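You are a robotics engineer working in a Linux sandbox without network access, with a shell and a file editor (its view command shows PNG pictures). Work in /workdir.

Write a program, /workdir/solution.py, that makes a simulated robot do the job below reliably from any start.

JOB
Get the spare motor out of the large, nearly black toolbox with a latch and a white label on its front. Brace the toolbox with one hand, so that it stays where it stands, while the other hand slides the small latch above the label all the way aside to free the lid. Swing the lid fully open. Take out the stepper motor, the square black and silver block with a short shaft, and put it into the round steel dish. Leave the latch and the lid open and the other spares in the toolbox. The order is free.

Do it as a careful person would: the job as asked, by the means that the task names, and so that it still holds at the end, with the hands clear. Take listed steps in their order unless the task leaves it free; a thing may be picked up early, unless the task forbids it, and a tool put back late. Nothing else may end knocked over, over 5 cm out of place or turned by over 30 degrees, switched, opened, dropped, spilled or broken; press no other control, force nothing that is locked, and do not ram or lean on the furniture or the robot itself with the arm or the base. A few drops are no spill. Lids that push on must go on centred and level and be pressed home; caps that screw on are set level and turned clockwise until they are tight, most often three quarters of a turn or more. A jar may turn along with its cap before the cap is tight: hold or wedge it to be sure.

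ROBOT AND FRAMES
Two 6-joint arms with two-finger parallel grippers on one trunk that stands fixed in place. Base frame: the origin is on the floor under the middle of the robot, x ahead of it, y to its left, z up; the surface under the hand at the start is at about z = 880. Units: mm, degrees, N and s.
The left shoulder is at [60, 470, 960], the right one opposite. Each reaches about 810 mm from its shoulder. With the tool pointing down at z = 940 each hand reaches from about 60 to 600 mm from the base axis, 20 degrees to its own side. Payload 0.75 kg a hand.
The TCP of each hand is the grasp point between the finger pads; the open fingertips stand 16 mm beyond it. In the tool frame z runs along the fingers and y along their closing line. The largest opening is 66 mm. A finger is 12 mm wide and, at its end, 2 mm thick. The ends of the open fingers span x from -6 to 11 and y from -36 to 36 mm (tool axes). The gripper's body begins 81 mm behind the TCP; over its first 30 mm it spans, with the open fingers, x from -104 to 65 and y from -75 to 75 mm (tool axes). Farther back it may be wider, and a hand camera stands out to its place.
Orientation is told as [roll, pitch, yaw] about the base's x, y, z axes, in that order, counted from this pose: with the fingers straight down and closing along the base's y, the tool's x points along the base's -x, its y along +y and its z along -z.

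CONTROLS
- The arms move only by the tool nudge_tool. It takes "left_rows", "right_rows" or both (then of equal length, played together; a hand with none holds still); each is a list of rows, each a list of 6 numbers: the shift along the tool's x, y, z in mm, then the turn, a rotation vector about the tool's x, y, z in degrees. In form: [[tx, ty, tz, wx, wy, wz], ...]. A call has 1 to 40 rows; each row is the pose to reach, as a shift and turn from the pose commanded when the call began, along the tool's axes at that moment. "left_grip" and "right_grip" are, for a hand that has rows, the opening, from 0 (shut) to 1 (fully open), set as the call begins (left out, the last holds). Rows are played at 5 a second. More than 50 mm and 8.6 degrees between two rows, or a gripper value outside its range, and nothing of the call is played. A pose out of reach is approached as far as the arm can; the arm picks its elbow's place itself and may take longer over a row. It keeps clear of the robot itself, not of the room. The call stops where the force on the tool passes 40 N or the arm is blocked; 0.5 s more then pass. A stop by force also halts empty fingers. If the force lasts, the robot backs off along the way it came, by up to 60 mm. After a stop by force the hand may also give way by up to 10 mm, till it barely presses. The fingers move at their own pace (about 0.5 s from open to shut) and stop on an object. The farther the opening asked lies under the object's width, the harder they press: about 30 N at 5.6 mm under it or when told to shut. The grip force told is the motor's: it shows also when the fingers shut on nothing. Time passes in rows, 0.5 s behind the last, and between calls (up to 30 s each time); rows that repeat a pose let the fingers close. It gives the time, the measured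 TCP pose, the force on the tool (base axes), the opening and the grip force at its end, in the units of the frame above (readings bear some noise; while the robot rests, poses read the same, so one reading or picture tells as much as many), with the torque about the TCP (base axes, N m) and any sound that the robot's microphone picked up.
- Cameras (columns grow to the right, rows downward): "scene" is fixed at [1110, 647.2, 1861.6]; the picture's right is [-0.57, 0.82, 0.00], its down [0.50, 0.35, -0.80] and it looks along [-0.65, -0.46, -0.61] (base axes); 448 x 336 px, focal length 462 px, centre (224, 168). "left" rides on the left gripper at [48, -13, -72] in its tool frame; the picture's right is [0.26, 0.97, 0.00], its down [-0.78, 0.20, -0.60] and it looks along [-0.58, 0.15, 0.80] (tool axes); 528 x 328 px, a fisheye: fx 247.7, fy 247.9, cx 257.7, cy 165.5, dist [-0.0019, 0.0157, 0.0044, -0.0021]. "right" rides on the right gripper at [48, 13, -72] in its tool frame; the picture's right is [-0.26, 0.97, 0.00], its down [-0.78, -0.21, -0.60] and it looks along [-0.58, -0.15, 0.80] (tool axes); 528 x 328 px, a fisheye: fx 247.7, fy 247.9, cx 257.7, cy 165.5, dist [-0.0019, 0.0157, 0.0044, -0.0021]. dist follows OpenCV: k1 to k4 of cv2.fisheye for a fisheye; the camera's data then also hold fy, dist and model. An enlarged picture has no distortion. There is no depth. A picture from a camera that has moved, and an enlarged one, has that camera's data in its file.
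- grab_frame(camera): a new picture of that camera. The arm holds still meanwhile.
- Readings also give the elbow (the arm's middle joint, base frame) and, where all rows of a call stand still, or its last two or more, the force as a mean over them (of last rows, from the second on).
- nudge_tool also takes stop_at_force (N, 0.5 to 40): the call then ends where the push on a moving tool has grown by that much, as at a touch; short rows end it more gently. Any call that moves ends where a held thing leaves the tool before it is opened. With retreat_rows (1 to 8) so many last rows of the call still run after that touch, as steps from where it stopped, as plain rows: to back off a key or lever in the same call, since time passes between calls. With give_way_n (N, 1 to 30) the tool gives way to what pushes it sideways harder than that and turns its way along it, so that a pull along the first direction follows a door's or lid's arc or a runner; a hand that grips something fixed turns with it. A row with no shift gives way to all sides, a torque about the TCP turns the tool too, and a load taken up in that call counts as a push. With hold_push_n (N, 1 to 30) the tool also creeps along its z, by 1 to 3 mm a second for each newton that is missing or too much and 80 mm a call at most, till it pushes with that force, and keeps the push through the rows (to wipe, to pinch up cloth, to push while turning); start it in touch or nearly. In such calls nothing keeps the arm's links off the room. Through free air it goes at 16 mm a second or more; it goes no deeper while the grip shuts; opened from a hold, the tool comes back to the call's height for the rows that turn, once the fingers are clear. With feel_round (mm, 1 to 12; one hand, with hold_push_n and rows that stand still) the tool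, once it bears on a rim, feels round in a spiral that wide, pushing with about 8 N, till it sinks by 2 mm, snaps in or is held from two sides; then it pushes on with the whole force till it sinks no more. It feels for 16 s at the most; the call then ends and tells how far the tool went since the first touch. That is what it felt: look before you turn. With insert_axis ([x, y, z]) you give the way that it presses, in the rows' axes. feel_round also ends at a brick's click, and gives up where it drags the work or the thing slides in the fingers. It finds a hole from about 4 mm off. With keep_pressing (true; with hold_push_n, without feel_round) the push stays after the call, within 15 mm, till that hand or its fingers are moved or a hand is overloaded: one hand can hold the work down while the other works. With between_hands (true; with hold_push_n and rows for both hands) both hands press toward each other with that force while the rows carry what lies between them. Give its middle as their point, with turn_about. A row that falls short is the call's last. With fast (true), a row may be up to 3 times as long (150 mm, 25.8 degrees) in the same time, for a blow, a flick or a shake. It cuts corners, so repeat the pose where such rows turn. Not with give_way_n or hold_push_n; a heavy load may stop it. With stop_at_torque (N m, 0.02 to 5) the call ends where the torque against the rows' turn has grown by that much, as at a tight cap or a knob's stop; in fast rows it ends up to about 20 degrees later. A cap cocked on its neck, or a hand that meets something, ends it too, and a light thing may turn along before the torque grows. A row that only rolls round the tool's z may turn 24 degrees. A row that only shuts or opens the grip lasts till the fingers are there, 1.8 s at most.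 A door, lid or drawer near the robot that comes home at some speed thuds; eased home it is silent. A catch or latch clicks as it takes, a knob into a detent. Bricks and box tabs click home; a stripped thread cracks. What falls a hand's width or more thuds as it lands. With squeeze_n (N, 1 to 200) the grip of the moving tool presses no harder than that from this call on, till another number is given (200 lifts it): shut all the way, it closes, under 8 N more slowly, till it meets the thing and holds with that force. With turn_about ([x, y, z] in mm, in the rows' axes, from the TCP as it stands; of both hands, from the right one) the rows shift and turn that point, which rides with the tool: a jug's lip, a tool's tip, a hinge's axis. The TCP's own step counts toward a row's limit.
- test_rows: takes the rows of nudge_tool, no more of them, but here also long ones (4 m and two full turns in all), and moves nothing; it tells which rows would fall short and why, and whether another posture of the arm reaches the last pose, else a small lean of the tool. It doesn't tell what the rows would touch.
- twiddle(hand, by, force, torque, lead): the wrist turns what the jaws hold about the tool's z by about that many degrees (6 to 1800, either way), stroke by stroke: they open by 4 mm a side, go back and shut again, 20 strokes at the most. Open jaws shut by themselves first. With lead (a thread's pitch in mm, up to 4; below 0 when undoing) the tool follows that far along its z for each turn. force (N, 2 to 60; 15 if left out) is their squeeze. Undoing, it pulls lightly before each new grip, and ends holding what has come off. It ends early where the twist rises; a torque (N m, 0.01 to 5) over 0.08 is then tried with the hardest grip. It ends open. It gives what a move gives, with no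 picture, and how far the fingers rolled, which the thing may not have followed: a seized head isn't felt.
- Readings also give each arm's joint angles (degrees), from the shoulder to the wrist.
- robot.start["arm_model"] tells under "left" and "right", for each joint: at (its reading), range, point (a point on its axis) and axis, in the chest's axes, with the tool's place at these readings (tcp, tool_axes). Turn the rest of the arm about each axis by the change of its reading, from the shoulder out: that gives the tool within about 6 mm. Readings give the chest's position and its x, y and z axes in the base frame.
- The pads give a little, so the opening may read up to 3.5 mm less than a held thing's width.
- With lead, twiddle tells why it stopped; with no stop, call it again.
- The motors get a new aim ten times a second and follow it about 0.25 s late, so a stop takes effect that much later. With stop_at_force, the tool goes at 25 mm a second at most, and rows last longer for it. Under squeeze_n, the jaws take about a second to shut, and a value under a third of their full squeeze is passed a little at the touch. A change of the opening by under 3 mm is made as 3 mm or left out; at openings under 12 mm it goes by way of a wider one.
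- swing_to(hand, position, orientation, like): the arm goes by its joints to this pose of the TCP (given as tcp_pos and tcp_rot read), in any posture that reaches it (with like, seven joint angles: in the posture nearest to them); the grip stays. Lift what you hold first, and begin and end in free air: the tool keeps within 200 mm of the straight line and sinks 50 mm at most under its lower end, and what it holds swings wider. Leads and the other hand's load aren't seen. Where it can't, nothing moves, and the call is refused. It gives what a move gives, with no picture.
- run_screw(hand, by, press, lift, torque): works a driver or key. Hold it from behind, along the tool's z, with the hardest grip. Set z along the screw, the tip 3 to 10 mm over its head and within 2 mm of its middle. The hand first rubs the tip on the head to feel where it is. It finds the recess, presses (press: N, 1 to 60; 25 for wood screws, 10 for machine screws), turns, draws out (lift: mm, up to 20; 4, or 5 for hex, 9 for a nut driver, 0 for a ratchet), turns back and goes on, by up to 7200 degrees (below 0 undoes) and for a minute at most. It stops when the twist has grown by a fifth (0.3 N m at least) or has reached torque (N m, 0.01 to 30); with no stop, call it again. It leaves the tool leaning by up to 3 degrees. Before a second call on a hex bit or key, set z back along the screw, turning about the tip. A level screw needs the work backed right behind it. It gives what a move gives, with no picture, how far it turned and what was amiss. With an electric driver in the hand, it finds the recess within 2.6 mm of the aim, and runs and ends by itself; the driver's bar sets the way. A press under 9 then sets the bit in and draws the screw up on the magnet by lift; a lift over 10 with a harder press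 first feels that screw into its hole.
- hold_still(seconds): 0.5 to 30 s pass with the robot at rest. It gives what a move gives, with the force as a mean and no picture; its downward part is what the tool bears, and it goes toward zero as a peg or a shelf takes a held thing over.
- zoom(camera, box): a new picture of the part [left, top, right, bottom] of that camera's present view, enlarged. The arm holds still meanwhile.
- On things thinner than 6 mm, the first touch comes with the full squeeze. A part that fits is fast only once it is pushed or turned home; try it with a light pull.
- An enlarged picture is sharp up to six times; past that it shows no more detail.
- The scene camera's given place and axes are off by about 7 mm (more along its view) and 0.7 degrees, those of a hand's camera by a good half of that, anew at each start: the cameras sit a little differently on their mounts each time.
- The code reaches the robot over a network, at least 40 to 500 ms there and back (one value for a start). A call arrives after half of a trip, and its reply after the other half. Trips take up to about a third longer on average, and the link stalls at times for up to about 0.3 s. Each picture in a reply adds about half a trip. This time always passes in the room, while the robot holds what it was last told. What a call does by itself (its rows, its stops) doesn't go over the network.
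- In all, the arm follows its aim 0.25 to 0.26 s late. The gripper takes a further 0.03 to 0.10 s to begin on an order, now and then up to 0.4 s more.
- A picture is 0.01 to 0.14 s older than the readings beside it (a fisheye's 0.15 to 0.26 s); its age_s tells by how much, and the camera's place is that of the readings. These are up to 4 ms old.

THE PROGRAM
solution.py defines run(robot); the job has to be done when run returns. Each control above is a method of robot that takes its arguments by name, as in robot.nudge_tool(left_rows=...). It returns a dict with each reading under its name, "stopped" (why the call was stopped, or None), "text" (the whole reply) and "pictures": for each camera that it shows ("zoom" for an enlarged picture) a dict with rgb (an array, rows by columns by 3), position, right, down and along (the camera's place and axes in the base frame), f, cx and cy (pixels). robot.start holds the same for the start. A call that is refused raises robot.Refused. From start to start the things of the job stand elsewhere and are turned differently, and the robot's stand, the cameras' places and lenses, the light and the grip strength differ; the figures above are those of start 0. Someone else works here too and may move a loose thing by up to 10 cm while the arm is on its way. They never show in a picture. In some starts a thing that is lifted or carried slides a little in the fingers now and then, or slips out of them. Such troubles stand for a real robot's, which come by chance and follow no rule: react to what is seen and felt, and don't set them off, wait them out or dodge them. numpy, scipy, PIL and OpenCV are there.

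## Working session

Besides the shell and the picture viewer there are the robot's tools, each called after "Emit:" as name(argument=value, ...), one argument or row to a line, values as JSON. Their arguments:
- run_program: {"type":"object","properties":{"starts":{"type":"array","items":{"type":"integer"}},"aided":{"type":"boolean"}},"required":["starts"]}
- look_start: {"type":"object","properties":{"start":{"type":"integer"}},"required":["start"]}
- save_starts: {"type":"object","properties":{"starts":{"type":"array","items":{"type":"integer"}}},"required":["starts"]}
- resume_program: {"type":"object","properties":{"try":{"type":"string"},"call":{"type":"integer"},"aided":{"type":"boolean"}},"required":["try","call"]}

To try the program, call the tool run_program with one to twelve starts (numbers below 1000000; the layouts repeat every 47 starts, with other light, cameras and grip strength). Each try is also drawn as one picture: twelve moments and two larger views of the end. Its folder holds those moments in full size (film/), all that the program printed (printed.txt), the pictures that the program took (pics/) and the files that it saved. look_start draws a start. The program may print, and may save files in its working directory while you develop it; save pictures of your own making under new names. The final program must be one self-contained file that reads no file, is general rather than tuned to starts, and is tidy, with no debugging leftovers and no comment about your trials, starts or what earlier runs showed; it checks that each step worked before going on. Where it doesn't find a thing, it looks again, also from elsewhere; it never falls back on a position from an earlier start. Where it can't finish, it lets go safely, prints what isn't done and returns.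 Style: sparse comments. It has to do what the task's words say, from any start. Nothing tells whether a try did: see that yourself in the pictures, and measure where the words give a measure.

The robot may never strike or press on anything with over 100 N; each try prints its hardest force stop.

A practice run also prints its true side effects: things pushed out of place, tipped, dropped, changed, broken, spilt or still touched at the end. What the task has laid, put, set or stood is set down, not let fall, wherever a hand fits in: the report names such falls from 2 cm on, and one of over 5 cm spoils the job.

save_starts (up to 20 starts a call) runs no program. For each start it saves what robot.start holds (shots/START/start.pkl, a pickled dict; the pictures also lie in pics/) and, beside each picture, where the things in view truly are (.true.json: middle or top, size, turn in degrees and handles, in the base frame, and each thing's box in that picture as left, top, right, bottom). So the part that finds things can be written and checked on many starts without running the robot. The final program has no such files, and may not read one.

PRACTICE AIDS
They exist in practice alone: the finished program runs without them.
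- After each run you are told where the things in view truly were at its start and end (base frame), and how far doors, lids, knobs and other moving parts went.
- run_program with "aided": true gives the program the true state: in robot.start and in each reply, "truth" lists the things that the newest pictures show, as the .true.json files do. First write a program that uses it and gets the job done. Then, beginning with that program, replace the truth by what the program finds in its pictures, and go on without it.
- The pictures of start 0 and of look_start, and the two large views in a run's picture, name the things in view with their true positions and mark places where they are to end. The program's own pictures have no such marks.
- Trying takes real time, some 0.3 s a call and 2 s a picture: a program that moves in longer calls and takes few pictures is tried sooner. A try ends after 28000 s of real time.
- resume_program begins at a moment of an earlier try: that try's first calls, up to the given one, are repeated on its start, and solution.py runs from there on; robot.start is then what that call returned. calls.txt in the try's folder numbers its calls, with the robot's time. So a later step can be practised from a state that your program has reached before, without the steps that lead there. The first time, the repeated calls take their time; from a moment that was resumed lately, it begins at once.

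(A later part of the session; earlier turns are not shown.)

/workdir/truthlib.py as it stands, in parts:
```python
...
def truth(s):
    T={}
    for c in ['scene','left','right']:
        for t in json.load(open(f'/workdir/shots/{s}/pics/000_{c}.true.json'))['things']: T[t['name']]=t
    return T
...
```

```bash
cd /workdir && cat src/h_fetch.py; cat t10.py; cat kept.py; cat ed.py; cat truthlib.py
```

```text
# ---------------------------------------------------------------- the motor's way to the dish

PINCH = np.array([2.5, 0, TIP_Z - 7])
SHAFT_GRIPS = ((1.0, 22.0, 12.0), (1.8, 16.0, 13.0), (3.0, 15.0, 15.5))  # cost, opening, height over the face
BODY_OPENING = 58.0


class Grasp:
    """A way to take the motor. The fingers close level but for the cant, which the motor will follow."""

    def __init__(self, hand, motor, opening, point, azimuth, dip, roll, cant=0):
        self.hand, self.opening, self.dip, self.roll = hand, opening, dip, roll
        R = aimed(azimuth, dip, roll)
        self.pose = placed(R @ turn(cant * X), PINCH, point)
        self.held = inv(placed(R, PINCH, point)) @ motor

    def set_downs(self, place):
        """(cost, pose) of ways to stand the motor at this place."""
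        for aside, lean in itertools.product((0, -25, 25, -55, 55), (0, 8, -8, -15, -22)):
            R = aimed(self.hand.bearing(place) + aside, self.dip + lean, self.roll)
            T = placed(R, apply(self.held, MOTOR_MIDDLE), place + (18 + 0.25 * abs(lean)) * Z)
            yield self.hand.effort([T, shifted(T, 30 * Z)]) + (lean / 9) ** 2 + (aside / 120) ** 2, T

    def raised(self, T, shift):
        T = shifted(T, shift)
        return self.hand.eased(T, apply(T @ self.held, MOTOR_MIDDLE))


class Fetcher(Opener):
    def __init__(self, robot):
        super().__init__(robot)
        self.motor = self.grasp = None

    def middle(self):
        return apply(self.motor, MOTOR_MIDDLE)

    def in_box(self):
        return distances([self.middle()], [block(self.box, *BODY)])[0] < 0

    def in_dish(self):
        return np.linalg.norm((self.middle() - self.dish[:3, 3])[:2]) < DISH_RADIUS - 25

    # ---- finding it

    def floors(self, around, reach):
        """Places where the motor can stand."""
        places = near(pose(p=around), reach, 3)
        depth = distances(places + 44 * Z, [block(self.box, *BODY)])
        return (places + FLOOR * Z * (depth < 0)[:, None])[np.abs(depth + 1) > 15]

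    def sight_motor(self, view, around, reach):
        quality, motor = find_motor(view, self.floors(around, reach))
        if DEBUG: print('  motor', round(quality, 2), apply(inv(self.box), motor[:3, 3]).round(1), round(wrap(yaw_of(motor) - yaw_of(self.box), 90)))
        if quality < 0.55:
            raise Lost("the motor is not where it was")
        return motor

    def stand_motor(self, view, seen):
        floor = TABLE + FLOOR * (distances([seen[:3, 3]], [block(self.box, *BODY)])[0] < 0)
        self.motor = flat_pose(*view.on_level(view.project(seen[:3, 3]), floor + 36)[:2], yaw_of(seen), floor + 36)

    def look_into_box(self):
        for x in (-58, 55):
            points = apply(self.box, corners((x - 54, -60, 40), (x + 54, 64, 40)))
            eyes = [((dx / 70) ** 2 + (y / 70) ** 2 + ((z - 290) / 100) ** 2, apply(self.box, (x + dx, y, z)))
                    for dx, y, z in grid((-50, 0, 50), (-80, -40, 0), (250, 310))]
            hand, T = self.viewpoint(self.hands, points, eyes)
            self.park(self.other(hand))
            self.go(hand, T)
            view = self.fix_on_outline(hand)
            with contextlib.suppress(Lost):
                view = self.look(hand, points, 0.15)
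                return self.stand_motor(view, self.sight_motor(view, apply(self.box, (x, 0, 0)), 85))
        raise Lost("did not see the motor in the toolbox")

    def look_at_table(self, around, reach):
        points = near(pose(p=around), reach / 2, reach / 2) + 20 * Z
        eyes = [((x * x + y * y) / 120 ** 2, np.r_[around[:2], TABLE] + (x, y, 290)) for x, y in grid((-120, -60, 0), (-120, -60, 0, 60, 120))]
        hand, T = self.viewpoint(self.hands, points, eyes)
        self.park(self.other(hand))
        self.go(hand, T)
        view = self.look(hand, points, 0.6)
        self.stand_motor(view, self.sight_motor(view, around, reach))

    # ---- planning

    def grasps(self, hand):
        """(cost, grasp) by the shaft or by the body."""
        straight = hand.bearing(self.middle())
        for dip, roll in itertools.product(range(90, 44, -5), (0, 180)):
            lean = ((90 - dip) / 32) ** 2
            for azimuth in yaw_of(self.motor) + np.arange(0, 360, 90):
                yield lean, Grasp(hand, self.motor, BODY_OPENING, self.middle(), azimuth, dip, roll)
            for (cost, opening, height), aside, cant in itertools.product(SHAFT_GRIPS, range(-90, 91, 10), (0, -6, 6, -12, 12)):
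                point = apply(self.motor, height * Z)
                yield lean + cost + (cant / 9) ** 2, Grasp(hand, self.motor, opening, point, straight + aside, dip, roll, cant)

    def over_motor(self, grasp, height):
        """A pose for looking at the motor, with the fingertips about so far above its face."""
        distance, face = 88 + height / -grasp.pose[2, 2], self.motor[:3, 3]
        return grasp.hand.eased(placed(grasp.pose[:3, :3], np.array([48 - 0.24 * distance, 0, distance - 72]), face), face)

    def pick_poses(self, grasp):
        """Two poses to look from, the last before the grasp, and those of the lift."""
        T, inward = grasp.pose, np.zeros(3)
        if self.in_box():
            inward = np.r_[0.3 * (apply(self.box, (math.copysign(58, apply(inv(self.box), self.middle())[0]), 0, 0)) - self.middle())[:2], 0]
        return [self.over_motor(grasp, 125), self.over_motor(grasp, 70), shifted(T, -28 * T[:3, 2]),
                shifted(T, 16 * Z), grasp.raised(T, 45 * Z + inward), grasp.raised(T, 80 * Z + inward), grasp.raised(T, 112 * Z + inward)]

    def bare_spots(self):
        """(cost, place) of bare spots on the table that the left hand reaches."""
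        spots = grid(np.arange(280, 560, 30), np.arange(-200, 370, 30), [TABLE])
        patch = near(pose(), 55, 11) - TABLE * Z
        wood = np.max([view.at(view.woody, spots[:, None] + patch, 0) for view, _ in self.views], 0).mean(1)
        room = distances(spots + 20 * Z, self.box_blocks() + self.around())
        far = np.linalg.norm((spots - self.left.shoulder)[:, :2], axis=1)
        costs = [tight(r, 55, 130) + 30 * (1 - w) + (max(0, f - 540) / 70) ** 2 for w, r, f in zip(wood, room, far)]
        return [(cost, spot) for cost, spot in zip(costs, spots) if cost < 9]

    def plan_put(self, grasp, places):
        things = grown(self.box_blocks() + self.around(), 15)
        options = [(cost + more, T) for cost, place in places for more, T in grasp.set_downs(place)]
        return self.cheapest(options, lambda T: tight(grasp.hand.room([T], things, grasp.opening, behind=55), 3, 30), "to set the motor down")

    def plan_pick(self):
        spots = [(cost + 2.5, spot) for cost, spot in self.bare_spots()]
        things = self.box_blocks(hollow=True) + self.around()
        if not self.in_box():
            things = grown(things, 12)
        face = apply(self.motor, face_edges(5)[:, 0])
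        onward = {}

        def further(grasp):
            hand = grasp.hand
            cost = tight(hand.room([grasp.pose], things, grasp.opening), 1, 10)
            if cost == math.inf:
                return cost
            poses = self.pick_poses(grasp)
            if hand.effort(poses) == math.inf:
                return math.inf
            stance = (hand, grasp.dip, grasp.roll)
            if stance not in onward:
                places = [(0, self.dish[:3, 3])] + [(c, spot) for c, spot in spots if hand is self.right and np.linalg.norm(spot - hand.shoulder) < 760]
                onward[stance] = min(c + more for c, place in places for more, _ in grasp.set_downs(place))
            hidden = blocked((poses[1] @ hand.camera)[:3, 3], face, things, 1).mean()
            return (cost + 0.5 * hand.effort(poses) + onward[stance] + 5 * hidden + gap(poses[1], grasp.pose)[1] / 12
                    + tight(hand.room(poses[2:], things, grasp.opening), 1, 6) + tight(hand.room(poses[:2], things, OPEN), 5, 18))

        options = [(cost + 0.5 * hand.effort([grasp.pose]), grasp) for hand in self.hands for cost, grasp in self.grasps(hand)]
        return self.cheapest(options, further, "to take the motor")

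    # ---- taking and carrying it

    def fix_on_motor(self, hand, reach):
        view = self.look(hand, apply(self.motor, corners((-reach, -reach, 0), (reach, reach, 0))), 0.3)
        eye = view.camera[:3, 3]
        for low, high in WALLS:
            if blocked(eye, apply(self.motor, 1.4 * face_edges(3)[:, 0]), [block(self.box, low, high)], 1).any():
                view.hide(apply(self.box, corners(low, high)), 2 * view.scale(self.middle()))
        seen = self.sight_motor(view, self.middle(), reach)
        if DEBUG: print('  shift', (self.motor - seen)[:3, 3].round(1))
        hand.locate(shifted(hand.tool, (self.motor - seen)[:3, 3]))
        self.motor = flat_pose(*self.motor[:2, 3], yaw_of(self.motor) + wrap(yaw_of(seen) - yaw_of(self.motor), 90), self.motor[2, 3])

    def pick(self):
        grasp = self.plan_pick()
        hand = grasp.hand
        if DEBUG: stage('pick'); print('pick', hand.name, grasp.opening, describe(grasp.pose[:3, :3]), round(hand.room([grasp.pose], self.box_blocks(True), grasp.opening), 1))
        far, close, before, *lift = self.pick_poses(grasp)
        self.park(self.other(hand))
        self.go(hand, far)
        if self.in_box():
            self.fix_on_outline(hand)
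        self.fix_on_motor(hand, 45)
        hand.settle(close, 2.5, 10)
        self.fix_on_motor(hand, 24)
        hand.grip(grasp.opening)
        try:
            hand.settle(before, 1.2, 6)
            hand.settle(blend(before, grasp.pose, 0.6), 1.2, 4)
            hand.move(grasp.pose, pace=3, load=0)
            if DEBUG: print('  at grasp', (hand.tool - grasp.pose)[:3, 3].round(1))
            hand.grip(0.0, 5)
            if DEBUG: print('  width', hand.width)
            if hand.width < (28 if grasp.opening == BODY_OPENING else 0.7):
                raise Lost("the fingers closed on nothing")
        except Failed:
            hand.grip(grasp.opening)
            hand.move(before, close, pace=8, load=0)
            raise
        self.grasp, hand.cargo = grasp, apply(grasp.held, MOTOR_HULL)
        hand.move(*lift, pace=7, load=0)

    def fix_on_dish(self, hand):
        view = self.look(hand, apply(self.dish, circle(DISH_RADIUS, DISH_HEIGHT, 8)[:, 0]), 0.45)
        view.hide(apply(self.box, corners(BODY[0], LID[1])))
        quality, seen = find_dish(view, near(self.dish, 130, 6))
        if DEBUG: print('  dish', round(quality, 2), seen is not None and (seen - self.dish)[:3, 3].round())
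        if quality < 0.35:
            raise Lost("the dish is not where it was")
        self.dish = flat_pose(*seen[:2, 3], 0)

    def set_down(self, target):
        hand = self.grasp.hand
        hand.move(self.grasp.raised(target, 50 * Z), pace=8, load=0)
        if not hand.touch_down(target, 25):
            raise Lost("nothing bears the motor")
        if DEBUG: print('  down', (hand.tool - target)[:3, 3].round(1), hand.width)
        hand.hold(hand.q)
        hand.grip(min(hand.width + 22, OPEN))
        self.motor, self.grasp, hand.cargo = hand.tool @ self.grasp.held, None, hand.cargo[:0]
        back = shifted(hand.tool, -45 * hand.tool[:3, 2])
        hand.move(back, hand.eased(shifted(back, 40 * Z), back[:3, 3]), pace=8)
        hand.opening = OPEN

    def put(self):
        grasp, hand = self.grasp, self.grasp.hand
        if DEBUG: stage('put')
        try:
            target = self.plan_put(grasp, [(0, self.dish[:3, 3])])
        except Failed:
            target = self.plan_put(grasp, self.bare_spots())
            self.go(hand, grasp.raised(target, 85 * Z), 25)
        else:
            self.go(hand, grasp.raised(target, 85 * Z), 25)
            self.fix_on_dish(hand)
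            target = self.plan_put(grasp, [(0, self.dish[:3, 3])])
            hand.move(grasp.raised(target, 75 * Z), pace=10)
        if DEBUG: print('put', describe(target[:3, :3]), target[:3, 3].round())
        self.set_down(target)
        self.park(hand)
exec(open('kept.py').read())
np.set_printoptions(suppress=True,precision=1)
ims=[]
for f,st,i in (('022_start12','inside',1),('022_start42','inside',1),('022_start0','inside',1),('015_start21','inside',0),('015_start46','inside',0),('022_start42','pick',1),('022_start12','pick',1)):
    k=[k for k in kept('runs/'+f) if k['stage']==st][i];v=k['view'];box=k['box']
    q,m=find_motor(v,apply(box,grid(np.arange(-110,-10,3),np.arange(-55,55,3),[3])))
    sh=(TABLE+39-m[2,3])*Z;v.camera=shifted(v.camera,sh);m=shifted(m,sh)
    q2,b=fit_body(v,box,96,m[:3,3]);print(f,st,round(q,2),round(q2,2),sh[2].round(1),apply(inv(box),m[:3,3]),apply(inv(b),m[:3,3]),round(wrap(yaw_of(m)-yaw_of(b),90),1),rotvec(b[:3,:3]@box[:3,:3].T))
    a=bright(v.rgb);a[v.hidden>0]//=2;draw(a,v,apply(b,cuboid_edges(*BODY,8)[:,0]));ims.append(cv2.resize(a,(330,330),interpolation=cv2.INTER_AREA))
mont(ims,4,'v/a.png')
import pickle,cv2,numpy as np,glob,re
exec(open('/workdir/solution.py').read())
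DEBUG=False
def kept(folder):
    K=pickle.load(open(folder+'/kept.pkl','rb'))
    for k in K:
        k['pic']['rgb']=cv2.imdecode(k['pic']['rgb'],1);k['view']=View(k['pic'],k['camera']);k['view'].hidden=cv2.imdecode(k['hidden'],0)
        k['T']={t['name']:t for t in k['truth'] or []};k['folder']=folder
    return K
def bright(im,top=None,g=.6):
    im=np.asarray(im,np.float32);return np.ascontiguousarray((np.clip(im/(top or 255),0,1)**g*255).astype(np.uint8))
def draw(im,view,pts,col=(255,0,0),s=1,r=1):
    for u in view.project(np.reshape(pts,(-1,3))):
        if np.abs(u).max()<5000: cv2.circle(im,tuple(((u+.5)*s*16-8).round().astype(int)),r*16,col,-1,cv2.LINE_AA,4)
    return im
from mont import mont
def sub(f,a,b,n=1):
    s=open(f).read();assert a in s,(f,a);open(f,'w').write(s.replace(a,b) if n==0 else s.replace(a,b,n))
def between(f,a,b,new):
    s=open(f).read();i=s.index(a);k=s.index(b,i) if b else len(s);open(f,'w').write(s[:i]+new+s[k:])
import json,pickle,numpy as np
def truth(s):
    T={}
    for c in ['scene','left','right']:
        for t in json.load(open(f'/workdir/shots/{s}/pics/000_{c}.true.json'))['things']: T[t['name']]=t
    return T
def start(s): return pickle.load(open(f'/workdir/shots/{s}/start.pkl','rb'))
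```

```bash
cd /workdir && ls -ld --time-style=full-iso runs/02[0-2]_* | awk '{print $7,$9}'; sed -n '/== survey2/,$p' runs/022_start42/out.txt | grep -v 'settle\|touch' | cut -c1-150; python3 -c "
from truthlib import *
for n,t in truth(0).items(): print(n,t.get('centre'),t.get('size'))"; tail -3 runs/022_start42/calls.txt | cut -c1-200
```

```text
13:10:35.002762287 runs/020_start12
13:23:37.194795278 runs/021_start12
13:53:41.946871400 runs/022_start0
13:57:40.218881450 runs/022_start12
13:57:42.282881537 runs/022_start42
== survey2
  sight right 0.69 84 (array([419., -36., 902.]), -153)
  sight left 0.88 96 (array([422., -19., 869.]), -153)
  label 0.7 2
  dish right 0.75 [516. 205. 869.]
  dish left 0.84 [491. 190. 868.]
SURVEY box err [  5. -26.] 0 dish [14. 16.] lid 96 96.0
== inside
plan to get a view 3.7
  outline 0.66
  anchor right [  4.  -25.    1.3] [-1.   2.3 -0.1] 25 3
  motor 0.98 [-80.9 -23.1  47.7] 6
plan to take the motor 11.4
== pick
pick right 16.0 (28, 55, -8) 5.8
  outline 0.75
  anchor right [-0.1 -8.1 -1.6] [ 0.4 -0.2 -1.9] 33 3
  motor 0.94 [-74.1 -21.6  46.7] 6
  shift [ 7.5  5.7 -7.7]
  motor 0.95 [-85.  -23.9  36.9] 6
  shift [-1.2 -1.3  2.1]
  at grasp [-0.8  1.1  1. ]
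  width 4.3
== put
plan to set the motor down inf
plan to set the motor down 10.7
put (39, 40, 0) [360. 152. 939.]
  down [1.  0.5 0.2] 4.3
== check
plan to get a view 1.1
  motor 0.98 [ -69.3 -238.5   42.1] 9
plan to take the motor 1.0
== pick
pick left 22.0 (-131, 85, 0) 40.5
  motor 0.98 [ -70.3 -240.8   38.3] 9
  shift [ 1.9 -1.7 -2.3]
  motor 0.98 [ -70.5 -236.9   34.6] 9
  shift [-0.2  1.7  1.4]
  at grasp [-0.3 -0.4  0.5]
  width 4.3
== put
plan to set the motor down 0.0
  dish 0.79 [-12. -12.  -2.]
plan to set the motor down 0.0
put (-33, 85, 0) [493. 185. 937.]
  down [ 1.4 -1.8  9.8] 4.3
== check
plan to get a view 1.1
  motor 0.98 [-170.4 -182.1   51.9] 22
spares case [454.0, -78.0, 924.0] [230.0, 134.0, 88.0]
spares case latch [386.0, -98.0, 965.0] None
spares case lid [456.0, -77.0, 977.0] None
steel parts dish [320.0, 214.0, 901.0] [150.0, 146.0, 42.0]
glass wash jar [540.0, 520.0, 925.0] [78.0, 78.0, 90.0]
frame corner [551.0, 289.0, 889.0] [120.0, 78.0, 19.0]
wire brush [540.0, 740.0, 900.0] [266.0, 30.0, 40.0]
157 256.4 s nudge_tool
158 263.4 s nudge_tool
159 263.5 s zoom
```

```bash
cd /workdir && sed -n '/== survey2/,$p' runs/022_start0/out.txt | grep -v 'settle\|touch' | cut -c1-150 | head -12; grep -h -A4 '^pick' runs/01[5-9]*/out.txt runs/02*/out.txt | grep 'anchor\|outline\|shift' | head -40
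```

```text
== survey2
  sight right 0.7 0 (array([468., -79., 857.]), -76)
  sight left 0.65 96 (array([454., -97., 896.]), -76)
  label 0.7 2
  dish right 0.84 [337. 207. 873.]
  dish left 0.58 [325. 200. 876.]
SURVEY box err [ 3. -2.] -1 dish [ 11. -10.] lid 0 96.0
== inside
plan to get a view 2.0
  outline 0.87
  anchor left [7.  6.  4.2] [-0.2 -0.1 -1. ] 10 1
  motor 0.98 [-83.  -20.8  52.6] 6
  outline 0.7
  anchor left [-0.2  1.4  2.4] [ 0.3  0.4 -0.7] 3 1
  shift [ 2.7 -2.7 -5.8]
  outline 0.75
  anchor right [-0.1 -8.1 -1.6] [ 0.4 -0.2 -1.9] 33 3
  shift [ 7.5  5.7 -7.7]
  shift [ 1.9 -1.7 -2.3]
```

```bash
cd /workdir && python3 -c "
from truthlib import *
import collections
D=collections.defaultdict(list)
for s in range(47):
    try: T=truth(s)
    except Exception as e: print('no',s);continue
    for n,t in T.items():
        if t.get('size'): D[n].append((s,*t['centre'],*t['size']))
for n,v in D.items():
    a=np.array(v);print(n,len(v),'x',a[:,1].min(),a[:,1].max(),'y',a[:,2].min(),a[:,2].max(),'size',a[0,4:], 'near' ,[(int(r[0]),int(r[1]),int(r[2])) for r in a if abs(r[2])<330 and 'spares' not in n and 'dish' not in n][:8])
"; cat offl.py | head -40
```

```text
spares case 47 x 339.0 582.0 y -219.0 62.0 size [230. 134.  88.] near []
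steel parts dish 47 x 288.0 517.0 y 52.0 413.0 size [150. 146.  42.] near []
glass wash jar 41 x 540.0 590.0 y 420.0 670.0 size [78. 78. 90.] near []
frame corner 37 x 440.0 654.0 y 207.0 400.0 size [120.  78.  19.] near [(0, 551, 289), (1, 607, 300), (2, 440, 300), (4, 583, 250), (6, 601, 283), (7, 551, 229), (11, 601, 313), (12, 534, 300)]
wire brush 25 x 540.0 590.0 y 640.0 740.0 size [266.  30.  40.] near []
empty spool 10 x 655.0 655.0 y 485.0 535.0 size [150. 150.  46.] near []
printed pulley 1 x 645.0 645.0 y -512.0 -512.0 size [32. 32. 11.] near []
import sys,time
exec(open('/workdir/solution.py').read())
from truthlib import *
class R: pass
DEBUG=False
def job(s,cls=None):
    r=R();r.start=start(s);j=(cls or Opener)(r);T=truth(s);c=T['spares case']
    j.box=flat_pose(*c['centre'][:2],c['yaw']);j.dish=flat_pose(*T['steel parts dish']['centre'][:2],0);return j
ORDER=sorted(range(47),key=lambda s:wrap(truth(s)['spares case']['yaw']+90))
if __name__=='__main__':
  for s in map(int,sys.argv[1:]) if sys.argv[1:] else ORDER:
    j=job(s);t=time.time();o='%2d '%s
    try:
        h,Rl,b,Rb,sp=j.plan_latch();o+='%s%s e%.1f|%s%s e%.1f'%(h.name[0],describe(Rl)[:2],h.effort(j.latch_poses(Rl)),tuple(int(round(v)) for v in Rb),sp[:2].astype(int),b.effort(j.brace_poses(Rb,sp)))
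    except Failed as e: o+=str(e)
    try:
        h,Rl,x=j.plan_lid();o+='|%s%s e%.1f'%(h.name[0],describe(Rl),h.effort(j.lid_poses(Rl,x)))
    except Failed as e: o+=str(e)
    print(o.replace(', ',' '))
  print([[round(awkward(h.posture(placed(aimed(a*h.side,62),h.camera[:3,3],(x,30-y*h.side,1300)))),1) for h in j.hands] for x,y,a in LOOKOUTS])
```

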